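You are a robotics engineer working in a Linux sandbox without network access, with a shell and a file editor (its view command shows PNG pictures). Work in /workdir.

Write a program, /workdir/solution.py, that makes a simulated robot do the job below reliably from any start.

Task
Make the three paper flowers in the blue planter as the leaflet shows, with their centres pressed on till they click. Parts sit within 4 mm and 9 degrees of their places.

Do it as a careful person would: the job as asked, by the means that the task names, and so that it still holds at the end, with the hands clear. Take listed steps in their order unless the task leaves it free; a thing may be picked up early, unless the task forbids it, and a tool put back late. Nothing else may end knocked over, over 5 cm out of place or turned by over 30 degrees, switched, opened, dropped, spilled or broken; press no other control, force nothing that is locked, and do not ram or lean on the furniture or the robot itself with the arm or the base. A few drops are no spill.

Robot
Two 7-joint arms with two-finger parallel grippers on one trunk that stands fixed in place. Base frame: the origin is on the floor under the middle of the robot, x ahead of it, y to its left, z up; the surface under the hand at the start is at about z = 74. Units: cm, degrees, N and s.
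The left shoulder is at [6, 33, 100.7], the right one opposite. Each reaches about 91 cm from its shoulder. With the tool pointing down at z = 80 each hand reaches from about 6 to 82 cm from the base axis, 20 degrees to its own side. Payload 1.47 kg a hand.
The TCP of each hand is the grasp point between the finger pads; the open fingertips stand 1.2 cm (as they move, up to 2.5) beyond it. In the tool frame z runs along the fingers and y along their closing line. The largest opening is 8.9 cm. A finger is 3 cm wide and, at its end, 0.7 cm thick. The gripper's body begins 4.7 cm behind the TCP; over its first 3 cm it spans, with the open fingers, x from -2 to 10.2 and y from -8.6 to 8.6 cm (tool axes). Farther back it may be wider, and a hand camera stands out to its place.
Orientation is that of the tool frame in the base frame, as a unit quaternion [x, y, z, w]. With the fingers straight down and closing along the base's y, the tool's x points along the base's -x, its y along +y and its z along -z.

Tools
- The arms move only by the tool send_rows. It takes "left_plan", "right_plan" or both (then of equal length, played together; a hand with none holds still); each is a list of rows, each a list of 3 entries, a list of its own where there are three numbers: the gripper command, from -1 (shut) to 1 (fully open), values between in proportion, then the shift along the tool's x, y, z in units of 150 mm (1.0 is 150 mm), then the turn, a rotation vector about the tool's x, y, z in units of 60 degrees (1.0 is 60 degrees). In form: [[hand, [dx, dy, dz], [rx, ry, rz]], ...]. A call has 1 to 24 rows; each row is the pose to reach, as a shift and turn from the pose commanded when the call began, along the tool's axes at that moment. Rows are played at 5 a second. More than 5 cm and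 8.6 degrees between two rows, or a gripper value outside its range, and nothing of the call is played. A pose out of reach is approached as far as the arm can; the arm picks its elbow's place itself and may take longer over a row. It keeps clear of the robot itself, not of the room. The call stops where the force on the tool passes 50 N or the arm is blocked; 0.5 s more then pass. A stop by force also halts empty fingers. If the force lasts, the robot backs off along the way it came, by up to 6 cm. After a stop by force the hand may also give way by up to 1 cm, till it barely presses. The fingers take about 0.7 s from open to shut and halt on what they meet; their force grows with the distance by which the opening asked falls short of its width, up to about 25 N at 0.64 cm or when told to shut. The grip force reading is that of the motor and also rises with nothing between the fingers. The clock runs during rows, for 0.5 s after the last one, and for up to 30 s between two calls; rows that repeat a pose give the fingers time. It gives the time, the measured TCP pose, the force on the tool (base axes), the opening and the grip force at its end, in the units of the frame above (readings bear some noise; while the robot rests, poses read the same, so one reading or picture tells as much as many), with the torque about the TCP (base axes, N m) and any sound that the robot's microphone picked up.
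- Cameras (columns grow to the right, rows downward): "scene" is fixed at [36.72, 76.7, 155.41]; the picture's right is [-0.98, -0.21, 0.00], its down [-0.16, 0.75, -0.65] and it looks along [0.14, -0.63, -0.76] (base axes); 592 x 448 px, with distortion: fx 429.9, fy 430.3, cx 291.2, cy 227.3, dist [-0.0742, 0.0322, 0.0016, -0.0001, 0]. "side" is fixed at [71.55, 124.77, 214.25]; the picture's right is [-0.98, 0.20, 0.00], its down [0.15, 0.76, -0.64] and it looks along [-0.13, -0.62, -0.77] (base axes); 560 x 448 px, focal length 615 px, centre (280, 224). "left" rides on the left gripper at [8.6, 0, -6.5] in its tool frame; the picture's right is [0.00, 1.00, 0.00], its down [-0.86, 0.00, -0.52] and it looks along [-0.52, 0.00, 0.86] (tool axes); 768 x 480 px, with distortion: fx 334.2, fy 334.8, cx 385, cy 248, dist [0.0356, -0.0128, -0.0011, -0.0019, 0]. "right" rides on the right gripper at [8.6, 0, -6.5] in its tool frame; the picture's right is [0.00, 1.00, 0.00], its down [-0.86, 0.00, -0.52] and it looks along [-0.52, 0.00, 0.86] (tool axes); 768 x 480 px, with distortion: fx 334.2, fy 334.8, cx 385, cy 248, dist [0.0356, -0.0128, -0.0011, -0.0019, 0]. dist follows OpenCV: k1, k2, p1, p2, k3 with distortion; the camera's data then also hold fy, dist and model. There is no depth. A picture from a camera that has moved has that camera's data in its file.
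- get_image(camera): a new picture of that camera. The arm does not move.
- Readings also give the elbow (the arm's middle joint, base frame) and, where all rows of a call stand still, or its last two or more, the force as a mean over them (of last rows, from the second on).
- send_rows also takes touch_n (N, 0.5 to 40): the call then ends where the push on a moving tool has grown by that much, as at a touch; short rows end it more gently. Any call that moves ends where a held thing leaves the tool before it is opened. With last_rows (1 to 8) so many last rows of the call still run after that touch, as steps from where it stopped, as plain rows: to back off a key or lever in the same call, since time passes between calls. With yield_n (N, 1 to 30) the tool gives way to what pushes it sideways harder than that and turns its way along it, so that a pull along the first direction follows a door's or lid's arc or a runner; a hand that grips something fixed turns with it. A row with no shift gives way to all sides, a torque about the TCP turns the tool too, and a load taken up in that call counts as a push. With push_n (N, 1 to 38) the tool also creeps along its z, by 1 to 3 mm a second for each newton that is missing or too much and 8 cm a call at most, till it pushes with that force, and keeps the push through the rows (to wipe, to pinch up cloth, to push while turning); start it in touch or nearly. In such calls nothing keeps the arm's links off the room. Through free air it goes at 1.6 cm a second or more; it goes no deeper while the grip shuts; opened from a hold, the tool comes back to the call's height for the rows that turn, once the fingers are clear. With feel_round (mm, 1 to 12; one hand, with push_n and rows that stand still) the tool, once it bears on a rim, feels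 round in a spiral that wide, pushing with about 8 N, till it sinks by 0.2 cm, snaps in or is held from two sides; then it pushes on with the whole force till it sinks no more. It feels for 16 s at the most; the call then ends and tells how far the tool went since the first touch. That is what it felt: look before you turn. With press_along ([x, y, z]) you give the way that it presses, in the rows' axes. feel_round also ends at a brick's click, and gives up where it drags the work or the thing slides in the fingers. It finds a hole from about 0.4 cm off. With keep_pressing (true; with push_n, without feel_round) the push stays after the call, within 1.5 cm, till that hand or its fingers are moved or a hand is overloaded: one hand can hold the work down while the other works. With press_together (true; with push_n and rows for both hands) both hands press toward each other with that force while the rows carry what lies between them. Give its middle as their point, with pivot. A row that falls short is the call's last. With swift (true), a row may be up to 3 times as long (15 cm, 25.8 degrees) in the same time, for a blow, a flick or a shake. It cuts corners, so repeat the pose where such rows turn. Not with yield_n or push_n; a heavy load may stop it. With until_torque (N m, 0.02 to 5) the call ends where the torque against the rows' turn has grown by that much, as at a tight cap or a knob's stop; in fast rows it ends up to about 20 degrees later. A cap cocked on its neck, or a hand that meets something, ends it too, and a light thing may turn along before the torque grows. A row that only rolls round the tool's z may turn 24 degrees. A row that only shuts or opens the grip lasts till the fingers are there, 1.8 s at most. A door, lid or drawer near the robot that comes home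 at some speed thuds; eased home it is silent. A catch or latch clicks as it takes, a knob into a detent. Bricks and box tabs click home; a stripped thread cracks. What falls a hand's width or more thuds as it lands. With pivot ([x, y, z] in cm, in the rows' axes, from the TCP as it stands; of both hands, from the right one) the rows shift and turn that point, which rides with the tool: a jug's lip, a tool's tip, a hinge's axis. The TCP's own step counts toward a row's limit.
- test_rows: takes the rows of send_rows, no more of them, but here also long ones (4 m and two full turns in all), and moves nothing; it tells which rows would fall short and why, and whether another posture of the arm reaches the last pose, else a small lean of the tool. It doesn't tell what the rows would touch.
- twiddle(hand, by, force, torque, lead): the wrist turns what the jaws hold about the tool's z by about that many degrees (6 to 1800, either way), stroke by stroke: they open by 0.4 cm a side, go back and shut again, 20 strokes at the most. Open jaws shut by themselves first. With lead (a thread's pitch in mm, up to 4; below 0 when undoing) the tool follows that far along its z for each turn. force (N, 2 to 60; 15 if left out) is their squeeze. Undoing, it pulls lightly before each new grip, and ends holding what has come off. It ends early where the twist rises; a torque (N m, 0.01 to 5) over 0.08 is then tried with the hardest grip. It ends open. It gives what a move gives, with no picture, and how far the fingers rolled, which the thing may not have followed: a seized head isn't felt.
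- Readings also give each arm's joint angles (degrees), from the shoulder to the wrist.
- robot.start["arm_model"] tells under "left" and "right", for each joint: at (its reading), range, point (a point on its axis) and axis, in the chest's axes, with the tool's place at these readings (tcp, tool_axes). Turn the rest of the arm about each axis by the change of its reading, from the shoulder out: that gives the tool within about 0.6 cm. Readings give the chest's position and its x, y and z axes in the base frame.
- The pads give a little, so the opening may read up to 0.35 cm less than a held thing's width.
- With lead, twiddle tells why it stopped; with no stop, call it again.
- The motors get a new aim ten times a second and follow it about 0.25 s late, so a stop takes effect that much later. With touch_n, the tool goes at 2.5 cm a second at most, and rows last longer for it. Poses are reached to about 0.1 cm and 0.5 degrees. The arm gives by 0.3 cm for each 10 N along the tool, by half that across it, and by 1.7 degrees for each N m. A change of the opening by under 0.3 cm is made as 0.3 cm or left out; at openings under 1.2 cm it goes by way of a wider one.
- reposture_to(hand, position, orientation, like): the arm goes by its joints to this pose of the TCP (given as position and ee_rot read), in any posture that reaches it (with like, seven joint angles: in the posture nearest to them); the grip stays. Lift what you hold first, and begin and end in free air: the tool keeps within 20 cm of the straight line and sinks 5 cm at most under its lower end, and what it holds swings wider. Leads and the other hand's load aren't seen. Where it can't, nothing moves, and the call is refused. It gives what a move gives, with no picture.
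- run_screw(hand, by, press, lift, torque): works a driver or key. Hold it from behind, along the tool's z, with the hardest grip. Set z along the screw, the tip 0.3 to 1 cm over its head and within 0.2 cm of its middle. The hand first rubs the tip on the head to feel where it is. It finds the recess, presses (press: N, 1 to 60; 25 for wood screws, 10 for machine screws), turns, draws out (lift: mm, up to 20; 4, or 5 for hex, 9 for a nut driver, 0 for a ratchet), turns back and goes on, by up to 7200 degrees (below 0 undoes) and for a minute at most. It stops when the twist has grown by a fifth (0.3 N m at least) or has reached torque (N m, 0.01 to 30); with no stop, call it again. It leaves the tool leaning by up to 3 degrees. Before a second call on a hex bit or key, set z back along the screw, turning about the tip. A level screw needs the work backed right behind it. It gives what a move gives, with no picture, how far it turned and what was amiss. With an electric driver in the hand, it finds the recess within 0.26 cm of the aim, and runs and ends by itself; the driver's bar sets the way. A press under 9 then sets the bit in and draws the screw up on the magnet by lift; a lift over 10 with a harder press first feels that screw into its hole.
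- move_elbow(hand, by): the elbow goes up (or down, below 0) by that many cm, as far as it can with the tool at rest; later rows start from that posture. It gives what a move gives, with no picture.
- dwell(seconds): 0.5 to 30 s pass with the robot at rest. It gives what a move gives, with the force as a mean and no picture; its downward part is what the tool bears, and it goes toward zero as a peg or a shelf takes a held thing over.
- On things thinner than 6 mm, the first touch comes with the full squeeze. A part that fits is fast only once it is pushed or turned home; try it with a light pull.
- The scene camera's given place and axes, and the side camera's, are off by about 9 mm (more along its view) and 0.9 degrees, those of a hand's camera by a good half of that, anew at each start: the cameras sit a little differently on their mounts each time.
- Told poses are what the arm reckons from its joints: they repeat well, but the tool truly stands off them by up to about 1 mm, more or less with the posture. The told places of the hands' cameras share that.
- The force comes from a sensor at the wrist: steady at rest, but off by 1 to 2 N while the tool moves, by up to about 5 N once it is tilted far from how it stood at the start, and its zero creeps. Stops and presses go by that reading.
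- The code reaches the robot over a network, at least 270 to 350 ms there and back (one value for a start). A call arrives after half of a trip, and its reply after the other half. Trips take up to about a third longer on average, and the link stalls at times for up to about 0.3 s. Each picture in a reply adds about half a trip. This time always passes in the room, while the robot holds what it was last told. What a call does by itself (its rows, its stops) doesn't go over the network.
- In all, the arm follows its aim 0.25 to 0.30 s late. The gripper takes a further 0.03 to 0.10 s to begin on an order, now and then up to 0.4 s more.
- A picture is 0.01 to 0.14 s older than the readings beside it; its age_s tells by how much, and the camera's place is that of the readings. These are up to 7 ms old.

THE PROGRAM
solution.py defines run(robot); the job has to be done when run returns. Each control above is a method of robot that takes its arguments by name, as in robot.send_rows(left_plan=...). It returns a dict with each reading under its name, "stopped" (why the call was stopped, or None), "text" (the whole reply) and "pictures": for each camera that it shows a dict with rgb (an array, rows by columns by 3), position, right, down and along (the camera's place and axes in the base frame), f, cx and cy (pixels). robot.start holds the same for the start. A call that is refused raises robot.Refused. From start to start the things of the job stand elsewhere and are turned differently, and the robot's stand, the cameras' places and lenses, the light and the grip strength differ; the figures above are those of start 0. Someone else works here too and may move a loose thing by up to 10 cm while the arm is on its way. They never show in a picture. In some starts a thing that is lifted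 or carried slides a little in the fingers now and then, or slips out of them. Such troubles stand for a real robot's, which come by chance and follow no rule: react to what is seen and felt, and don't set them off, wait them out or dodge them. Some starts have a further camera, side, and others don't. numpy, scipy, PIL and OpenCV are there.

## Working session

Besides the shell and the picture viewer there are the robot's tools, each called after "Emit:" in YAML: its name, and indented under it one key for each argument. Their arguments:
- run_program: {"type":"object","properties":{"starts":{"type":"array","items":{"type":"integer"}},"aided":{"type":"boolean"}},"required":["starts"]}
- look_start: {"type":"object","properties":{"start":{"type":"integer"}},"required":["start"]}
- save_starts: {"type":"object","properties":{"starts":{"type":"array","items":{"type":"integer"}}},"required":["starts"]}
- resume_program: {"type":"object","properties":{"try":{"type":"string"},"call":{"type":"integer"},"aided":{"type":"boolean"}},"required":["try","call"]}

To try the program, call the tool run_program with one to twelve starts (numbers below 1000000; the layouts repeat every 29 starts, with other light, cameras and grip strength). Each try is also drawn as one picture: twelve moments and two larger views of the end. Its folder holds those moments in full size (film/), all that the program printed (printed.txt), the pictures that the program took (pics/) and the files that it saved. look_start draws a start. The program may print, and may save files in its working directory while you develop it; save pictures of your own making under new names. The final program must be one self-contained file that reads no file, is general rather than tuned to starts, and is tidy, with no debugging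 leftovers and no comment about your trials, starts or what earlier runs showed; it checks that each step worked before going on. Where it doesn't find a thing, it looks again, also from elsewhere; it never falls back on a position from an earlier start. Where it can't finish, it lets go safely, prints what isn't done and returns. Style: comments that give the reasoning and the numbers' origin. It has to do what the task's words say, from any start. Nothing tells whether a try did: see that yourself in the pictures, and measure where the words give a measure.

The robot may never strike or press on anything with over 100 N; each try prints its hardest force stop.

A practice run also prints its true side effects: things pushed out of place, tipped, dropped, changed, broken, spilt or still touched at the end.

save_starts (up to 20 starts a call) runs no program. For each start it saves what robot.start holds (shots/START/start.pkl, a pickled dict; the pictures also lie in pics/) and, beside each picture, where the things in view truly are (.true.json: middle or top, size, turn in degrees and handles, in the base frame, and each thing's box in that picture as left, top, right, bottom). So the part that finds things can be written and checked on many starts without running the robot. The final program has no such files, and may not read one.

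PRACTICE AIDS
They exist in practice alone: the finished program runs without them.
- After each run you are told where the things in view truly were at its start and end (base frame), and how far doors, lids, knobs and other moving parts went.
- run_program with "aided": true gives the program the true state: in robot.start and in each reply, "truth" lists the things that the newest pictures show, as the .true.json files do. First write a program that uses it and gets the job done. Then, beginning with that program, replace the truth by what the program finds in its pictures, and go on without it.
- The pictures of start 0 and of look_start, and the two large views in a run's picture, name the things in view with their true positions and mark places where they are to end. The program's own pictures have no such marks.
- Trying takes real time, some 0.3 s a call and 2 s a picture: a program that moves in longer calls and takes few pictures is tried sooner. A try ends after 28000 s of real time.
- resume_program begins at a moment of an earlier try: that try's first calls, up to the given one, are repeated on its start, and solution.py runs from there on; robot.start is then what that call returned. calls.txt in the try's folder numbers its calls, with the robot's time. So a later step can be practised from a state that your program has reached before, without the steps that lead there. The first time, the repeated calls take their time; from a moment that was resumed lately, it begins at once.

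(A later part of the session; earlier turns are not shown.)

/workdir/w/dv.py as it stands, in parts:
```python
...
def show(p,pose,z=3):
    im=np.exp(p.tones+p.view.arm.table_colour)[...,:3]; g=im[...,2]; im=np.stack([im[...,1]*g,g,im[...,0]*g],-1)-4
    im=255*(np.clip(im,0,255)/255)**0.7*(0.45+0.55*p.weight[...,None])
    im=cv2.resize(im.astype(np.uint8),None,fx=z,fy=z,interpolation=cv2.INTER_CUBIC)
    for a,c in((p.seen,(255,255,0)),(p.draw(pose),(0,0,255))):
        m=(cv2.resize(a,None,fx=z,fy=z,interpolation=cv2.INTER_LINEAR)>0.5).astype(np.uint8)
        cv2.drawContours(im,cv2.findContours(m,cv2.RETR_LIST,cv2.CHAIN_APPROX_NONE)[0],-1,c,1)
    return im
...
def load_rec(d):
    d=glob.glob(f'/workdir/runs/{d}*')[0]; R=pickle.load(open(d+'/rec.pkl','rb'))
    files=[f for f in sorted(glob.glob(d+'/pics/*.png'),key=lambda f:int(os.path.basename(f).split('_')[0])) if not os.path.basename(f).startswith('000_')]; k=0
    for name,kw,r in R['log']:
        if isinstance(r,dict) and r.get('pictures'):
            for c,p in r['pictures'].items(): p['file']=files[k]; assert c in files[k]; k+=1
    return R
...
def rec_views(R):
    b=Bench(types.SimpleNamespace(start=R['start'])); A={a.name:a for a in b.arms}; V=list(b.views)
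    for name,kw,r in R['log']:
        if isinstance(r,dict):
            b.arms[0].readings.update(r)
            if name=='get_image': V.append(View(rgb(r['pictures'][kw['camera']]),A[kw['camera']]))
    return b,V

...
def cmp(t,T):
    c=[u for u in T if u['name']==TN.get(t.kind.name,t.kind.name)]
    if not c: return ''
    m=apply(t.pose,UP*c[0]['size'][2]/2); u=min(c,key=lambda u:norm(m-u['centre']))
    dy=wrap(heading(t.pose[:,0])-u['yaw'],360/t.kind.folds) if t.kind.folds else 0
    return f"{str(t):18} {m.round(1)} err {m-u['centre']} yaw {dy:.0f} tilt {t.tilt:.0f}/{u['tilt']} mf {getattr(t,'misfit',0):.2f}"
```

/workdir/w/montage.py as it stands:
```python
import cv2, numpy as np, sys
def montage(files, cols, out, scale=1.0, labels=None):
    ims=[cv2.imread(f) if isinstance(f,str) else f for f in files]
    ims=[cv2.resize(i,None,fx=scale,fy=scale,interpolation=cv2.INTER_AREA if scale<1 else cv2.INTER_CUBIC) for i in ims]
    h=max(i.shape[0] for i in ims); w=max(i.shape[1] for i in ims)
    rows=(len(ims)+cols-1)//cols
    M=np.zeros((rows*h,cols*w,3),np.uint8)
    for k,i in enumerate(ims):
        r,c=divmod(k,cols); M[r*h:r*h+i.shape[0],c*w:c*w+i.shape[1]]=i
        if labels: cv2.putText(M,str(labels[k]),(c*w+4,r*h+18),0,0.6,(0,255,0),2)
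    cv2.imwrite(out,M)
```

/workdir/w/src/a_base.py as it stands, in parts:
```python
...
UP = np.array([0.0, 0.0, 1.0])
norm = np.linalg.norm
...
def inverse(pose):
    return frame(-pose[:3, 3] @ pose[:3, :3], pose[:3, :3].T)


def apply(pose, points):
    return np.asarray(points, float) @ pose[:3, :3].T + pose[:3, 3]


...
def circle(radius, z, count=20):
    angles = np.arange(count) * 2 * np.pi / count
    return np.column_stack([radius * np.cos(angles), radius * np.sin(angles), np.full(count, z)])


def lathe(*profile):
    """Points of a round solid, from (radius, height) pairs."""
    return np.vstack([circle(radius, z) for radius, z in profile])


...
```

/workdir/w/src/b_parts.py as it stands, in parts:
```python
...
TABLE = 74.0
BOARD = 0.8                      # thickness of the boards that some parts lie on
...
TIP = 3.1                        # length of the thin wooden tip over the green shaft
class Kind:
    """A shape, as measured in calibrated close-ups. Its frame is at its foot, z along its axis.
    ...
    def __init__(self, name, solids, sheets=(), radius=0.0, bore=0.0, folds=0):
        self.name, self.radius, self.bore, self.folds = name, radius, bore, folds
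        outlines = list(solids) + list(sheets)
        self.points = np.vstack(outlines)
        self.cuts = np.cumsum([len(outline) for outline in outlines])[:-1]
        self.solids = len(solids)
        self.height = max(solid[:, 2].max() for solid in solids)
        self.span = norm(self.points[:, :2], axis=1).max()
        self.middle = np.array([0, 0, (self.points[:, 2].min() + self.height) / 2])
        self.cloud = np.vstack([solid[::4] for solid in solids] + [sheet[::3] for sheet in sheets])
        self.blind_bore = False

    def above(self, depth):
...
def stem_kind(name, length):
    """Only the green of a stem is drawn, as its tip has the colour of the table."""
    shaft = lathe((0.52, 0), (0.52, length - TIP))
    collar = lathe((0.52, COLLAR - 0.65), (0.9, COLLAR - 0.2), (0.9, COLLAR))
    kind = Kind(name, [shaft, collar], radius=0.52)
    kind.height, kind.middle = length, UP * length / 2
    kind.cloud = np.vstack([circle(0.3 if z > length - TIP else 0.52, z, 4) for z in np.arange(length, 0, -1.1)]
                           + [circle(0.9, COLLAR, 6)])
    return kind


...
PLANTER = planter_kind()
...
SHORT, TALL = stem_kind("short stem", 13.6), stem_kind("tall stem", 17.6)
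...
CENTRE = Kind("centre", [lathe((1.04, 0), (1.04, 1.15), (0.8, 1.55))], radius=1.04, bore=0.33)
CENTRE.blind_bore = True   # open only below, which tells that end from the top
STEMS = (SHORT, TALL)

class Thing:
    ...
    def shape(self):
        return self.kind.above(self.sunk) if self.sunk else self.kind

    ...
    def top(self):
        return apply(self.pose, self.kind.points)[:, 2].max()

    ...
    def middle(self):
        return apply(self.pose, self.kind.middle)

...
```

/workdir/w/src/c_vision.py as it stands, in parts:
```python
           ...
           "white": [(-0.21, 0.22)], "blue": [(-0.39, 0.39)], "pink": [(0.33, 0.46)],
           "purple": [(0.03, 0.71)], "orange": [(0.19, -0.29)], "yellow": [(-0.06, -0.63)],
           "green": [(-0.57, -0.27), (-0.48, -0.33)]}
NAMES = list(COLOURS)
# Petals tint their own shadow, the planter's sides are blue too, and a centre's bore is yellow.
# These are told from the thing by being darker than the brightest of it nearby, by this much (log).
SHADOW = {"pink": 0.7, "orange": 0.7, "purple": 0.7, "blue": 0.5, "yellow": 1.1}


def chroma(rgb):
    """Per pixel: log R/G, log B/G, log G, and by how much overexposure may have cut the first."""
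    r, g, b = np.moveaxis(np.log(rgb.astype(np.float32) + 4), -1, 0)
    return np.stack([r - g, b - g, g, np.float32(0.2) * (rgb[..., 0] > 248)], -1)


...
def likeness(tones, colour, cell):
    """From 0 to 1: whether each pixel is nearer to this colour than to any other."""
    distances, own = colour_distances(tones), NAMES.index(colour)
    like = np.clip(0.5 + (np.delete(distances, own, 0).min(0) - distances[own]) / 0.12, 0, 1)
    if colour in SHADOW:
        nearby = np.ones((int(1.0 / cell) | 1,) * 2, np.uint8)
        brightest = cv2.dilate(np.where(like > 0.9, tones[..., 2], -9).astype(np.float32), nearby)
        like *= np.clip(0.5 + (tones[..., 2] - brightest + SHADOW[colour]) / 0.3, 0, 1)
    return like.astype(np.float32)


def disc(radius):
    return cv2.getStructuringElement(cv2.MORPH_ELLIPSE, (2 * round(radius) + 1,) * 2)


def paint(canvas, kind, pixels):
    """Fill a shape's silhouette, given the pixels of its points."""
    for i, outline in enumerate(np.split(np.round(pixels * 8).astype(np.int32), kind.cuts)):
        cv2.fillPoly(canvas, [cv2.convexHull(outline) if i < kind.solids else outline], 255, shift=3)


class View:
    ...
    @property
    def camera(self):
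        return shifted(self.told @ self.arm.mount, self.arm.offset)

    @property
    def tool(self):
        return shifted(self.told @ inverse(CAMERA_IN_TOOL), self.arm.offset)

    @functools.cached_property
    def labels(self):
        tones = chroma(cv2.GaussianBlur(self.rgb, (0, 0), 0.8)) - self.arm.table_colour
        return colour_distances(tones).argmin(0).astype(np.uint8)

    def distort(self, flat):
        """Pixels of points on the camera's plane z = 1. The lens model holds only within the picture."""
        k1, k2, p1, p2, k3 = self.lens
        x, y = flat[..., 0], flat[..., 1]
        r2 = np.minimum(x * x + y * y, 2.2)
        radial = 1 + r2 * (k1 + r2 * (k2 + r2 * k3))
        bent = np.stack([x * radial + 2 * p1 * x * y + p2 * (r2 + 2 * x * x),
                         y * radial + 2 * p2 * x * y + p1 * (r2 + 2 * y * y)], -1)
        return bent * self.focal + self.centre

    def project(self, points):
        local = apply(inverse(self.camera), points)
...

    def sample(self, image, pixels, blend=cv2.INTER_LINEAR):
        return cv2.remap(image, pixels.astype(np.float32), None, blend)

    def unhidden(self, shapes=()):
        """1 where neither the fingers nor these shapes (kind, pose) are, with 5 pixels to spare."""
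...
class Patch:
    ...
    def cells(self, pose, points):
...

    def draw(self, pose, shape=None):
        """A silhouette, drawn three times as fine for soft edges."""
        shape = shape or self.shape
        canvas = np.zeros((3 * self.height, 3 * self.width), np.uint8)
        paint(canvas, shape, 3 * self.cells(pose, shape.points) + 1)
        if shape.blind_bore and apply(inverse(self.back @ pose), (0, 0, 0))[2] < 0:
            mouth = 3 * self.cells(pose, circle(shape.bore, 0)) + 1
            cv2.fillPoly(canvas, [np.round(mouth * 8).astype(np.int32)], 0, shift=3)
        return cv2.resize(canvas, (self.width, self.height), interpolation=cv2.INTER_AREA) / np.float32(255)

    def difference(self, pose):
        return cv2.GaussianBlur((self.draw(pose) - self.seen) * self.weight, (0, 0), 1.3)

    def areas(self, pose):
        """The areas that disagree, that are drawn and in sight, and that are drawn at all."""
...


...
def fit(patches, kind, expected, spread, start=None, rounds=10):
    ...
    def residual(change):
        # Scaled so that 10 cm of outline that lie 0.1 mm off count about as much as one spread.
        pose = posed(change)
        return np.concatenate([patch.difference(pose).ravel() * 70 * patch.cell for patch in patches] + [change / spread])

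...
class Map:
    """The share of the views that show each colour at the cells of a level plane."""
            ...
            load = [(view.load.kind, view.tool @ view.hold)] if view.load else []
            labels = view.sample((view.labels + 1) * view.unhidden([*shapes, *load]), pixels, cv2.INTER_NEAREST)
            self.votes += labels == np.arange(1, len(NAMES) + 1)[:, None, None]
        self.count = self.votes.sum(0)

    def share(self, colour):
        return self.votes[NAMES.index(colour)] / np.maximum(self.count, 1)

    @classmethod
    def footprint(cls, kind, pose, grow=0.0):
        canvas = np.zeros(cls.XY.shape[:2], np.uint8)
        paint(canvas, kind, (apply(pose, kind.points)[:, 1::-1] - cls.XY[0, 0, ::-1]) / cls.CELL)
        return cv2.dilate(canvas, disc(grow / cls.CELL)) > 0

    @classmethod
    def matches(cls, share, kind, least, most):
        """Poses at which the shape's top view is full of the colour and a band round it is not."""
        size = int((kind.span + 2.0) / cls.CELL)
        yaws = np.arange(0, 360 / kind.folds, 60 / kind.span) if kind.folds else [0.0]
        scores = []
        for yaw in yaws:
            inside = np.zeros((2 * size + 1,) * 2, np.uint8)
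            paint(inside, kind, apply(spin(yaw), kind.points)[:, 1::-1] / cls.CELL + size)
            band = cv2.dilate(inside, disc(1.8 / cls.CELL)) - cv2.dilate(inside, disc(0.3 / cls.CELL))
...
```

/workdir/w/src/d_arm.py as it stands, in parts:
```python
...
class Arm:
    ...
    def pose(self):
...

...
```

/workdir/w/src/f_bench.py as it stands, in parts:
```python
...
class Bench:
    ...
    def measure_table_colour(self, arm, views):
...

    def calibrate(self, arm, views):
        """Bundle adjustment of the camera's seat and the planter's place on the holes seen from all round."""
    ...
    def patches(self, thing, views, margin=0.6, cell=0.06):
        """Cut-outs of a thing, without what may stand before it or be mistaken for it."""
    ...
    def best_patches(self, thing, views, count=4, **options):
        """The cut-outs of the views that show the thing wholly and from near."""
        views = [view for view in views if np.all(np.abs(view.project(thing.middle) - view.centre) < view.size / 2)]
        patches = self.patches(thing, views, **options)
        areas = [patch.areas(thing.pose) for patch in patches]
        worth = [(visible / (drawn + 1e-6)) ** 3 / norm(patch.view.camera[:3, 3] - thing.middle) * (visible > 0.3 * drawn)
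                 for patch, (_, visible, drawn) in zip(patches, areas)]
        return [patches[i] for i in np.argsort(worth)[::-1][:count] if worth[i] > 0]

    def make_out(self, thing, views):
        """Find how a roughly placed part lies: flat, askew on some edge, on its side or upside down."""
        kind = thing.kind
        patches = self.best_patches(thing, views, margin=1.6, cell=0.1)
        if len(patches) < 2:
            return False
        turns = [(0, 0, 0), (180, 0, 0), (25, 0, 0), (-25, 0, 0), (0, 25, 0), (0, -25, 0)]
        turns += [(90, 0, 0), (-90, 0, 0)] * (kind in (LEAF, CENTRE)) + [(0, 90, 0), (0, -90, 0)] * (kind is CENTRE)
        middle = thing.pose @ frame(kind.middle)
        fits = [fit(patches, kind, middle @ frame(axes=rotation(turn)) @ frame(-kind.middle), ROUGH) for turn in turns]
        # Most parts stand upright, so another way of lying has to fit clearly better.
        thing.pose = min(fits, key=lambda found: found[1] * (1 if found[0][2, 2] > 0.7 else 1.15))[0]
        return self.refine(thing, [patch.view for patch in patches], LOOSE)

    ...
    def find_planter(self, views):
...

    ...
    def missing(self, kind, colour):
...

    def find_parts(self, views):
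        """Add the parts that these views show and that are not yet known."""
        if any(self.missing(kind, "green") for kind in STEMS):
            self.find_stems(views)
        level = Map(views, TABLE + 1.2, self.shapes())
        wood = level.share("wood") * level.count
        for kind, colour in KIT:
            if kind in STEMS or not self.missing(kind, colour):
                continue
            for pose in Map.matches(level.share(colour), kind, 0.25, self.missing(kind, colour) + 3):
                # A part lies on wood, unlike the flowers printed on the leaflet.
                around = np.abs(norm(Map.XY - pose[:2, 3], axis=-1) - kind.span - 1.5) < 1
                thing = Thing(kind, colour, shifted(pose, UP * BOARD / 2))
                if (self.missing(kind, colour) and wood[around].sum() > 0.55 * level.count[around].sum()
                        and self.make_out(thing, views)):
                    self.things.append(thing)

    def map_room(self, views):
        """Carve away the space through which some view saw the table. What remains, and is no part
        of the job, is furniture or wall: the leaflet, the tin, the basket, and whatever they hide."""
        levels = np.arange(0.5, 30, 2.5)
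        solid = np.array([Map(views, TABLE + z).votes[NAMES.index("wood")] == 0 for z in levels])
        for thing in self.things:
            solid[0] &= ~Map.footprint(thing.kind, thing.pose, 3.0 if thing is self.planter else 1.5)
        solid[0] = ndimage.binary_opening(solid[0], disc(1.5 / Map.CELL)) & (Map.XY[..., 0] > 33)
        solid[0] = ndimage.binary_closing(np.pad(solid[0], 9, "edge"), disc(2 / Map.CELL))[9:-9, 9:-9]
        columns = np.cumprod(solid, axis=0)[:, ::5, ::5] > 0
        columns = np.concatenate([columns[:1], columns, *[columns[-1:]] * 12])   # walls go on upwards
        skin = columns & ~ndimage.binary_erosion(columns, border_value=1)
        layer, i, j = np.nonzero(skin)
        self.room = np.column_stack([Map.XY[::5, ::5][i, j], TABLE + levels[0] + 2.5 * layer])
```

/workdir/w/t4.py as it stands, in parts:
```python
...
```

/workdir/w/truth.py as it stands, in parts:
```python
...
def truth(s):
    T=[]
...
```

View /workdir/w/m0.png

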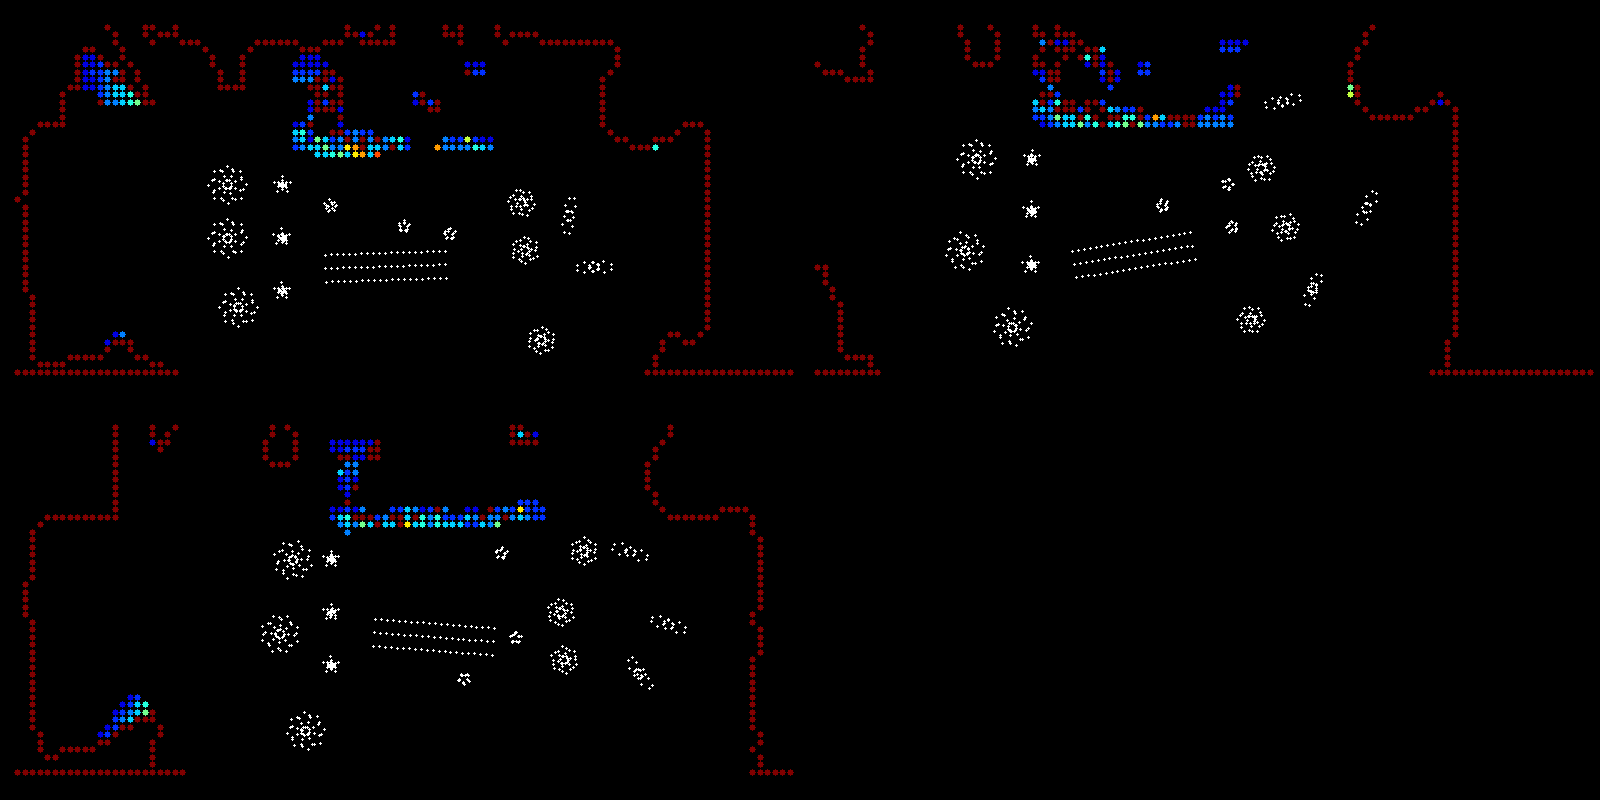

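```bash
cd /workdir/w; python - <<'E'
s=open('src/c_vision.py').read()
s=s.replace('''# Petals tint their own shadow, the planter's sides are blue too, and a centre's bore is yellow.
# These are told from the thing by being darker than the brightest of it nearby, by this much (log).
SHADOW = {"pink": 0.7, "orange": 0.7, "purple": 0.7, "blue": 0.5, "yellow": 1.1}
''','''# Petals tint their own shadow, and the planter's sides are as blue as its top. These are told
# from the thing by being darker than the brightest of it nearby, by this much (log).
SHADOW = {"pink": 0.7, "orange": 0.7, "purple": 0.7, "blue": 0.5}
''')
s=s.replace('''    return like.astype(np.float32)
''','''    if colour == "yellow":   # a centre's bore shows as a dark spot within the yellow
        light = tones[..., 2].astype(np.float32)
        like *= np.clip((light - cv2.morphologyEx(light, cv2.MORPH_CLOSE, disc(0.45 / cell)) + 0.6) / 0.35, 0, 1)
    return like.astype(np.float32)
''')
s=s.replace('''        return cv2.GaussianBlur((self.draw(pose) - self.seen) * self.weight, (0, 0), 1.3)
''','''        """Drawn less seen. Blur moves all colour edges in or out a little, so an even rim is taken off."""
        drawn = self.draw(pose)
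        wrong, rim = (cv2.GaussianBlur(image * self.weight, (0, 0), 1.3) for image in
                      (drawn - self.seen, cv2.morphologyEx(drawn, cv2.MORPH_GRADIENT, disc(1))))
        return wrong - rim * np.clip(np.vdot(wrong, rim) / (np.vdot(rim, rim) + 1), -0.4, 0.4)
''')
s=s.replace("patch.difference(pose).ravel() * 70 * patch.cell","patch.difference(pose).ravel() * 30 * patch.cell").replace("lie 0.1 mm off","lie 0.2 mm off")
s=s.replace('''    def distort(self, flat):''','''    @functools.cached_property
    def bare(self):
        """Where the picture shows a stretch of wood, rather than a speck of brown in something else."""
        wood = (self.labels == NAMES.index("wood")) & (chroma(self.rgb)[..., 2] > self.arm.table_colour[2] - 1.1)
        return cv2.erode(cv2.morphologyEx(wood.astype(np.uint8), cv2.MORPH_OPEN, disc(9)), disc(2)) * self.unhidden()

    def distort(self, flat):''')
s=s.replace('''    @classmethod
    def footprint(''','''    @classmethod
    def bare(cls, views, z):
        """The cells at this height through which some view sees wood."""
        points = np.dstack([cls.XY, np.full(cls.XY.shape[:2], z)])
        return np.any([view.sample(view.bare, view.project(points), cv2.INTER_NEAREST) for view in views], axis=0)

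    @classmethod
    def footprint(''')
open('src/c_vision.py','w').write(s)
s=open('src/f_bench.py').read()
s=s.replace('''np.array([Map(views, TABLE + z).votes[NAMES.index("wood")] == 0 for z in levels])''','''np.array([~Map.bare(views, TABLE + z) for z in levels])''')
s=s.replace('''        wood = level.share("wood") * level.count
''','''        bare = Map.bare(views, TABLE + BOARD / 2)
''').replace('''                if (self.missing(kind, colour) and wood[around].sum() > 0.55 * level.count[around].sum()
                        and self.make_out(thing, views)):''','''                if self.missing(kind, colour) and bare[around].mean() > 0.5 and self.make_out(thing, views):''')
open('src/f_bench.py','w').write(s)
E
cat > t5.py <<'E'
exec(open('dv.py').read())
d='013_start4'
b,V=rec_views(load_rec(d)); T=truth(4)
for a in b.arms: b.measure_table_colour(a,[v for v in V[:10] if v.arm is a]); a.look=lambda:None; a.trust=lambda v:None
b.planter=Thing(PLANTER,'blue',np.eye(4)); b.things=[b.planter]; b.find_planter(V[:10])
for a in b.arms: b.calibrate(a,[v for v in V if v.arm is a])
ims=[]
mo=b.make_out
def mo2(t,v):
    p=t.pose[:2,3].copy(); r=mo(t,v); print(t,p,r,getattr(t,'misfit',None)); return r
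b.make_out=mo2
b.find_parts(V)
for t in b.things:
    if t.kind is CENTRE or t.colour=='orange' or t.kind is SHORT:
        print(cmp(t,T)); ims+=[show(p,t.pose,4 if t.kind is CENTRE else 2)[:250,:250] for p in b.best_patches(t,V)]
montage(ims,8,'m0.png')
E
python t5.py
```

```text
green leaf pair [ 64.7 -33.9] True 0.053030226
green leaf pair [ 86.  -29.1] False 0.38153702
green leaf pair [ 54.5 -38.7] True 0.034241576
green leaf pair [90.5 33.9] False 0.33681113
green leaf pair [ 68.3 -34.8] False 1.0
pink large ring [46.4 32.7] True 0.053325336
pink large ring [60.5 34.8] True 0.037917618
purple large ring [71.3 35.1] True 0.033325195
white small ring [ 67.7 -24.9] True 0.08387277
white small ring [ 58.1 -25.5] True 0.07943684
orange small ring [ 39.8 -28.2] True 0.17980672
yellow centre [61.1 -9.9] True 0.048994027
yellow centre [66.5 13.8] True 0.069686376
yellow centre [62.3 -0.6] True 0.030038696
green short stem   [60.4 23.5 81.4] err [-0.13 -0.04 -0.15] yaw 0 tilt 2/0 mf 0.15
green short stem   [49.8 23.5 81.4] err [-0.09 -0.03 -0.22] yaw 0 tilt 1/0 mf 0.14
orange small ring  [ 39.9 -28.3  74.7] err [-0.1  -0.02  0.14] yaw 1 tilt 1/0 mf 0.18
yellow centre      [ 61.3 -10.   74.9] err [-0.04 -0.1   0.08] yaw 0 tilt 165/180 mf 0.05
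yellow centre      [66.8 13.8 75. ] err [-0.25 -0.16  0.19] yaw 0 tilt 35/0 mf 0.07
yellow centre      [62.6 -0.8 74.6] err [-0.06  0.02 -0.17] yaw 0 tilt 17/0 mf 0.03
```

View /workdir/w/m0.png

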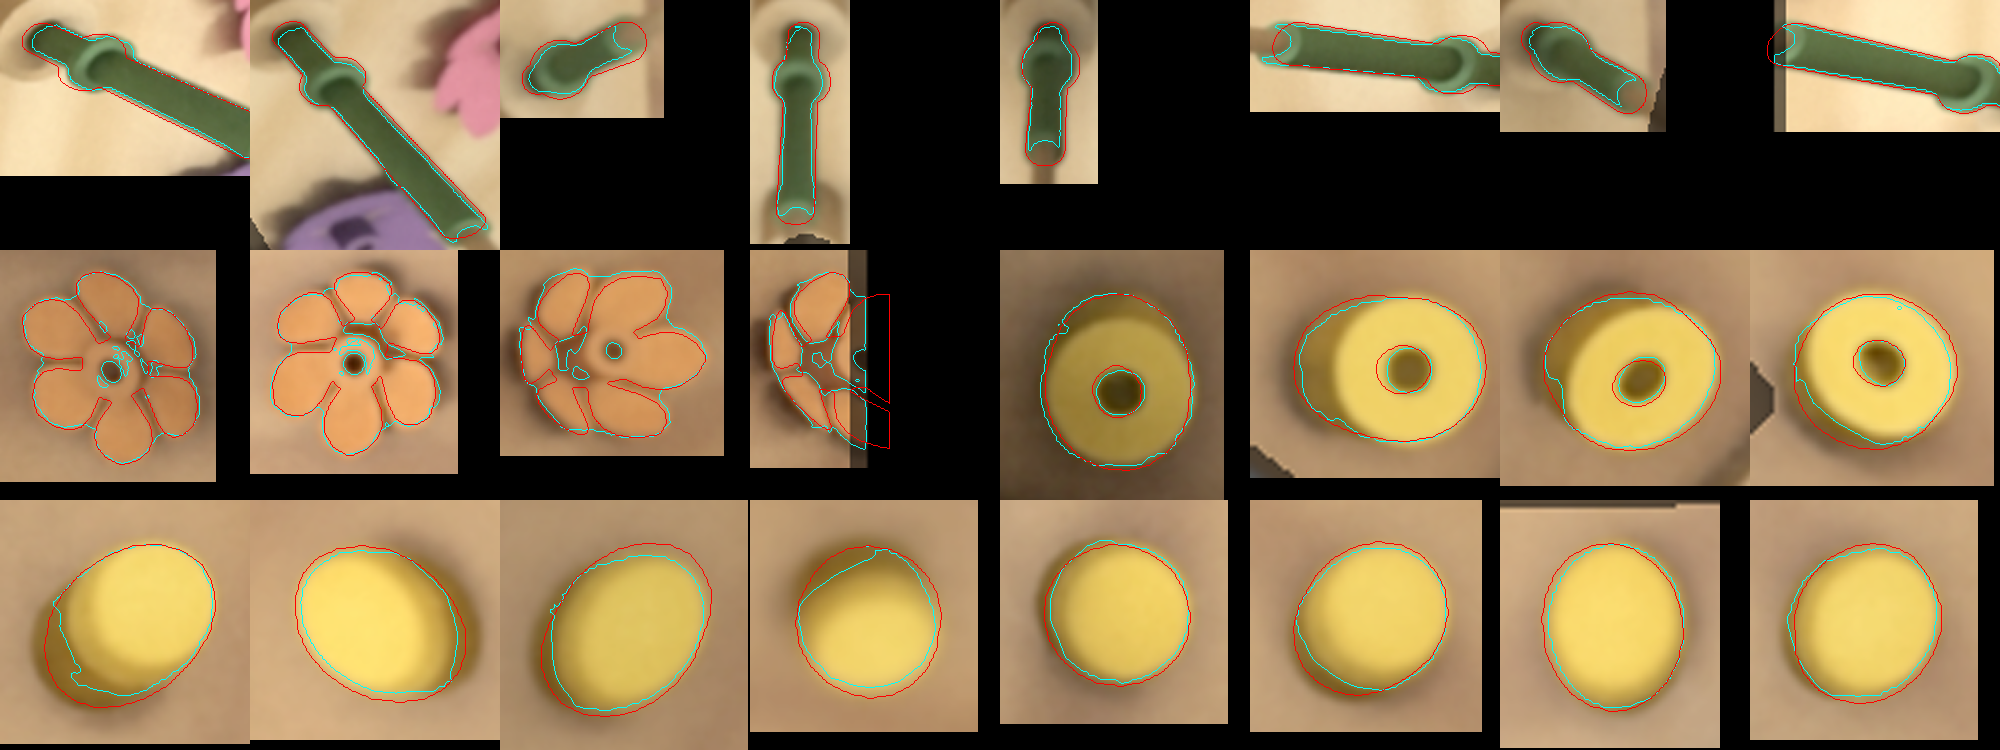

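```bash
cd /workdir/w; python - <<'E'
s=open('src/c_vision.py').read()
s=s.replace('"yellow": [(-0.06, -0.63)],\n           "green"','"yellow": [(-0.06, -0.63), (0.05, -0.6)],\n           "green"')
s=s.replace('''    like = np.clip(0.5 + (np.delete(distances, own, 0).min(0) - distances[own]) / 0.12, 0, 1)
''','''    labels = distances.argmin(0)
    # Blends at an edge pass through third colours, so only those that fill some area are rivals.
    rivals = [i for i in range(len(NAMES)) if i != own
              and (NAMES[i] == "wood" or cv2.erode((labels == i).astype(np.uint8), disc(0.25 / cell)).any())]
    lead = distances[rivals].min(0) - distances[own] + 0.12 * (colour == "green")   # blur eats into dark green
    like = np.clip(0.5 + lead / 0.12, 0, 1)
''')
s=s.replace('''        if shape.blind_bore and apply(inverse(self.back @ pose), (0, 0, 0))[2] < 0:
            mouth = 3 * self.cells(pose, circle(shape.bore, 0)) + 1
            cv2.fillPoly(canvas, [np.round(mouth * 8).astype(np.int32)], 0, shift=3)
''','''        if shape.blank and (inverse(self.back @ pose)[2, 3] - shape.blank.middle[2]) * shape.blank_side > 0:
            paint(canvas, shape.blank, 3 * self.cells(pose, shape.blank.points) + 1, 0)
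''')
s=s.replace('def paint(canvas, kind, pixels):','def paint(canvas, kind, pixels, value=255):').replace('else outline], 255, shift=3)','else outline], value, shift=3)')
s=s.replace("+ 1), -0.4, 0.4)","+ 1), -0.6, 0.6)")
open('src/c_vision.py','w').write(s)
s=open('src/b_parts.py').read()
s=s.replace("        self.blind_bore = False\n","        self.blank, self.blank_side = None, 0   # a piece of another colour, seen from above (1) or below (-1)\n")
s=s.replace('''CENTRE.blind_bore = True   # open only below, which tells that end from the top
''','''CENTRE.blank, CENTRE.blank_side = Kind("bore", [circle(CENTRE.bore, 0)]), -1
''')
s=s.replace('''    kind.height, kind.middle = length, UP * length / 2
''','''    kind.height, kind.middle = length, UP * length / 2
    kind.blank, kind.blank_side = Kind("tip", [lathe((0.29, length - TIP), (0.29, length))]), 1
''')
open('src/b_parts.py','w').write(s)
s=open('src/f_bench.py').read()
a=s.index('        areas = [patch.areas(thing.pose) for patch in patches]'); b=s.index('    def make_out')
s=s[:a]+'''        worth = []
        for patch in patches:
            drawn = patch.draw(thing.pose)
            seen = (patch.seen * patch.weight * cv2.dilate(drawn, disc(0.6 / patch.cell))).sum()
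            shown = min((drawn * patch.weight).sum(), 1.3 * seen) / (drawn.sum() + 1)
            worth.append(shown ** 3 / norm(patch.view.camera[:3, 3] - thing.middle) * (shown > 0.4))
        return [patches[i] for i in np.argsort(worth)[::-1][:count] if worth[i] > 0]

'''+s[b:]
open('src/f_bench.py','w').write(s)
E
python t4.py 013_start4 013_start0 013_start11 | grep -v large
```

```text
True blue planter       [54.5  3.  76.4] err [-0.2   0.1   0.05] yaw 1 tilt 0/0 mf 0.00 0.6400845050811768
right True [ 0.27 -0.14 -0.43] [-0.42  0.02  0.3 ] [-0.   -0.   -0.31] blue planter       [54.7  3.  76.4] err [-0.05  0.07  0.05] yaw -0 tilt 0/0 mf 0.00
left True [ 0.03 -0.4   0.01] [ 0.2  -0.47  0.37] [0.   0.   0.01] blue planter       [54.7  2.8 76.4] err [-0.03 -0.08  0.05] yaw -0 tilt 0/0 mf 0.00
1.7864086627960205
10.600637197494507
green short stem   [60.3 23.4 81.8] err [-0.23 -0.1   0.19] yaw 0 tilt 0/0 mf 0.03
green short stem   [49.8 23.4 81.7] err [-0.1  -0.06  0.11] yaw 0 tilt 0/0 mf 0.04
green tall stem    [71.  23.5 83.7] err [-0.14 -0.03  0.09] yaw 0 tilt 0/0 mf 0.09
green leaf pair    [ 64.8 -33.8  75.5] err [-0.07  0.07 -0.05] yaw -0 tilt 4/0 mf 0.05
green leaf pair    [ 86.3 -29.2  74.7] err [-0.1   0.    0.04] yaw -1 tilt 5/0 mf 0.04
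green leaf pair    [ 54.5 -38.9  74.8] err [-0.06  0.03 -0.05] yaw 0 tilt 12/13 mf 0.03
white small ring   [ 67.4 -24.3  75.5] err [-0.06  0.07  0.11] yaw -0 tilt 1/0 mf 0.07
white small ring   [ 58.  -25.   75.6] err [-0.04  0.08  0.06] yaw -0 tilt 2/2 mf 0.07
orange small ring  [ 39.9 -28.3  74.7] err [-0.09 -0.01  0.15] yaw 1 tilt 1/0 mf 0.18
yellow centre      [ 61.3 -10.   74.9] err [-0.02 -0.09  0.1 ] yaw 0 tilt 163/180 mf 0.04
yellow centre      [66.8 13.9 75. ] err [-0.24 -0.09  0.17] yaw 0 tilt 33/0 mf 0.08
yellow centre      [62.6 -0.8 74.7] err [-0.06  0.02 -0.14] yaw 0 tilt 15/0 mf 0.03
7419 11.981485366821289
True blue planter       [56.9 13.2 76.4] err [ 0.   -0.    0.05] yaw -1 tilt 0/0 mf 0.00 0.5832681655883789
right False [0. 0. 0.] [0. 0. 0.] [0. 0. 0.] blue planter       [56.9 13.2 76.4] err [ 0.   -0.    0.05] yaw -1 tilt 0/0 mf 0.00
left True [ 0.18 -0.16  0.53] [-0.16  0.28 -0.22] [0.   0.   0.06] blue planter       [57.  13.3 76.4] err [0.05 0.06 0.05] yaw -0 tilt 0/0 mf 0.00
1.084749698638916
8.955573558807373
green short stem   [65.7 33.6 81.4] err [ 0.21  0.07 -0.2 ] yaw 0 tilt 0/0 mf 0.08
green tall stem    [76.2 33.6 83.6] err [0.1  0.1  0.03] yaw 0 tilt 0/0 mf 0.04
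green short stem   [55.  33.5 81.6] err [0.1  0.01 0.05] yaw 0 tilt 1/0 mf 0.05
green leaf pair    [ 66.4 -33.4  74.4] err [ 0.11  0.04 -0.26] yaw -0 tilt 2/0 mf 0.05
green leaf pair    [ 87.7 -16.6  74.4] err [ 0.08  0.08 -0.33] yaw -0 tilt 7/0 mf 0.05
green leaf pair    [ 50.2 -22.6  75.2] err [ 0.08 -0.02 -0.18] yaw -0 tilt 25/27 mf 0.10
white small ring   [ 62.5 -17.2  75.5] err [0.07 0.1  0.06] yaw 0 tilt 0/0 mf 0.08
white small ring   [ 74.4 -12.3  75.4] err [0.06 0.09 0.04] yaw 0 tilt 0/0 mf 0.10
orange small ring  [ 44.  -10.2  74.6] err [ 0.03 -0.04 -0.05] yaw -0 tilt 2/0 mf 0.21
yellow centre      [71.2 -5.6 75.6] err [ 0.19  0.02 -0.03] yaw 0 tilt 34/0 mf 0.09
yellow centre      [62.6 -6.4 75.6] err [0.09 0.12 0.02] yaw 0 tilt 45/0 mf 0.08
yellow centre      [66.8  7.5 74.9] err [0.01 0.09 0.05] yaw 0 tilt 29/0 mf 0.04
5601 9.934566259384155
True blue planter       [60.8 -6.9 76.4] err [0.2  0.1  0.05] yaw 2 tilt 0/0 mf 0.00 0.6519496440887451
right True [-0.15  0.27 -1.1 ] [-0.52  0.03 -0.05] [-0.   -0.   -0.26] blue planter       [60.5 -7.  76.4] err [-0.06 -0.02  0.05] yaw -0 tilt 0/0 mf 0.00
left True [0.28 0.06 0.43] [-0.54 -0.08 -0.06] [-0.   -0.   -0.07] blue planter       [60.5 -6.8 76.4] err [-0.06  0.18  0.05] yaw -0 tilt 0/0 mf 0.00
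1.4925713539123535
10.863202333450317
green short stem   [54.9 13.6 81.6] err [-0.04  0.15 -0.03] yaw 0 tilt 0/0 mf 0.02
green short stem   [65.5 13.7 81.6] err [-0.01  0.16  0.02] yaw 0 tilt 1/0 mf 0.04
green tall stem    [76.1 13.7 83.5] err [ 0.01  0.16 -0.07] yaw 0 tilt 0/0 mf 0.05
green leaf pair    [ 77.6 -46.1  75.3] err [-0.02  0.02 -0.17] yaw -0 tilt 5/0 mf 0.08
green leaf pair    [ 53.3 -47.9  75.1] err [-0.08  0.01  0.03] yaw 0 tilt 25/29 mf 0.05
white small ring   [ 65.5 -32.2  75.5] err [-0.01  0.02  0.08] yaw 0 tilt 1/0 mf 0.10
white small ring   [ 77.7 -36.8  75.5] err [-0.06 -0.    0.12] yaw 1 tilt 1/0 mf 0.08
orange small ring  [ 56.  -32.9  75.4] err [-0.02  0.03  0.02] yaw 1 tilt 1/0 mf 0.17
yellow centre      [ 60.4 -23.1  75.3] err [ 0.03  0.   -0.29] yaw 0 tilt 12/0 mf 0.05
yellow centre      [ 77.3 -20.3  74.7] err [-0.02  0.04 -0.06] yaw 0 tilt 20/0 mf 0.08
yellow centre      [ 52.2 -12.8  75. ] err [0.03 0.23 0.17] yaw 0 tilt 25/0 mf 0.07
6497 11.911648511886597
```

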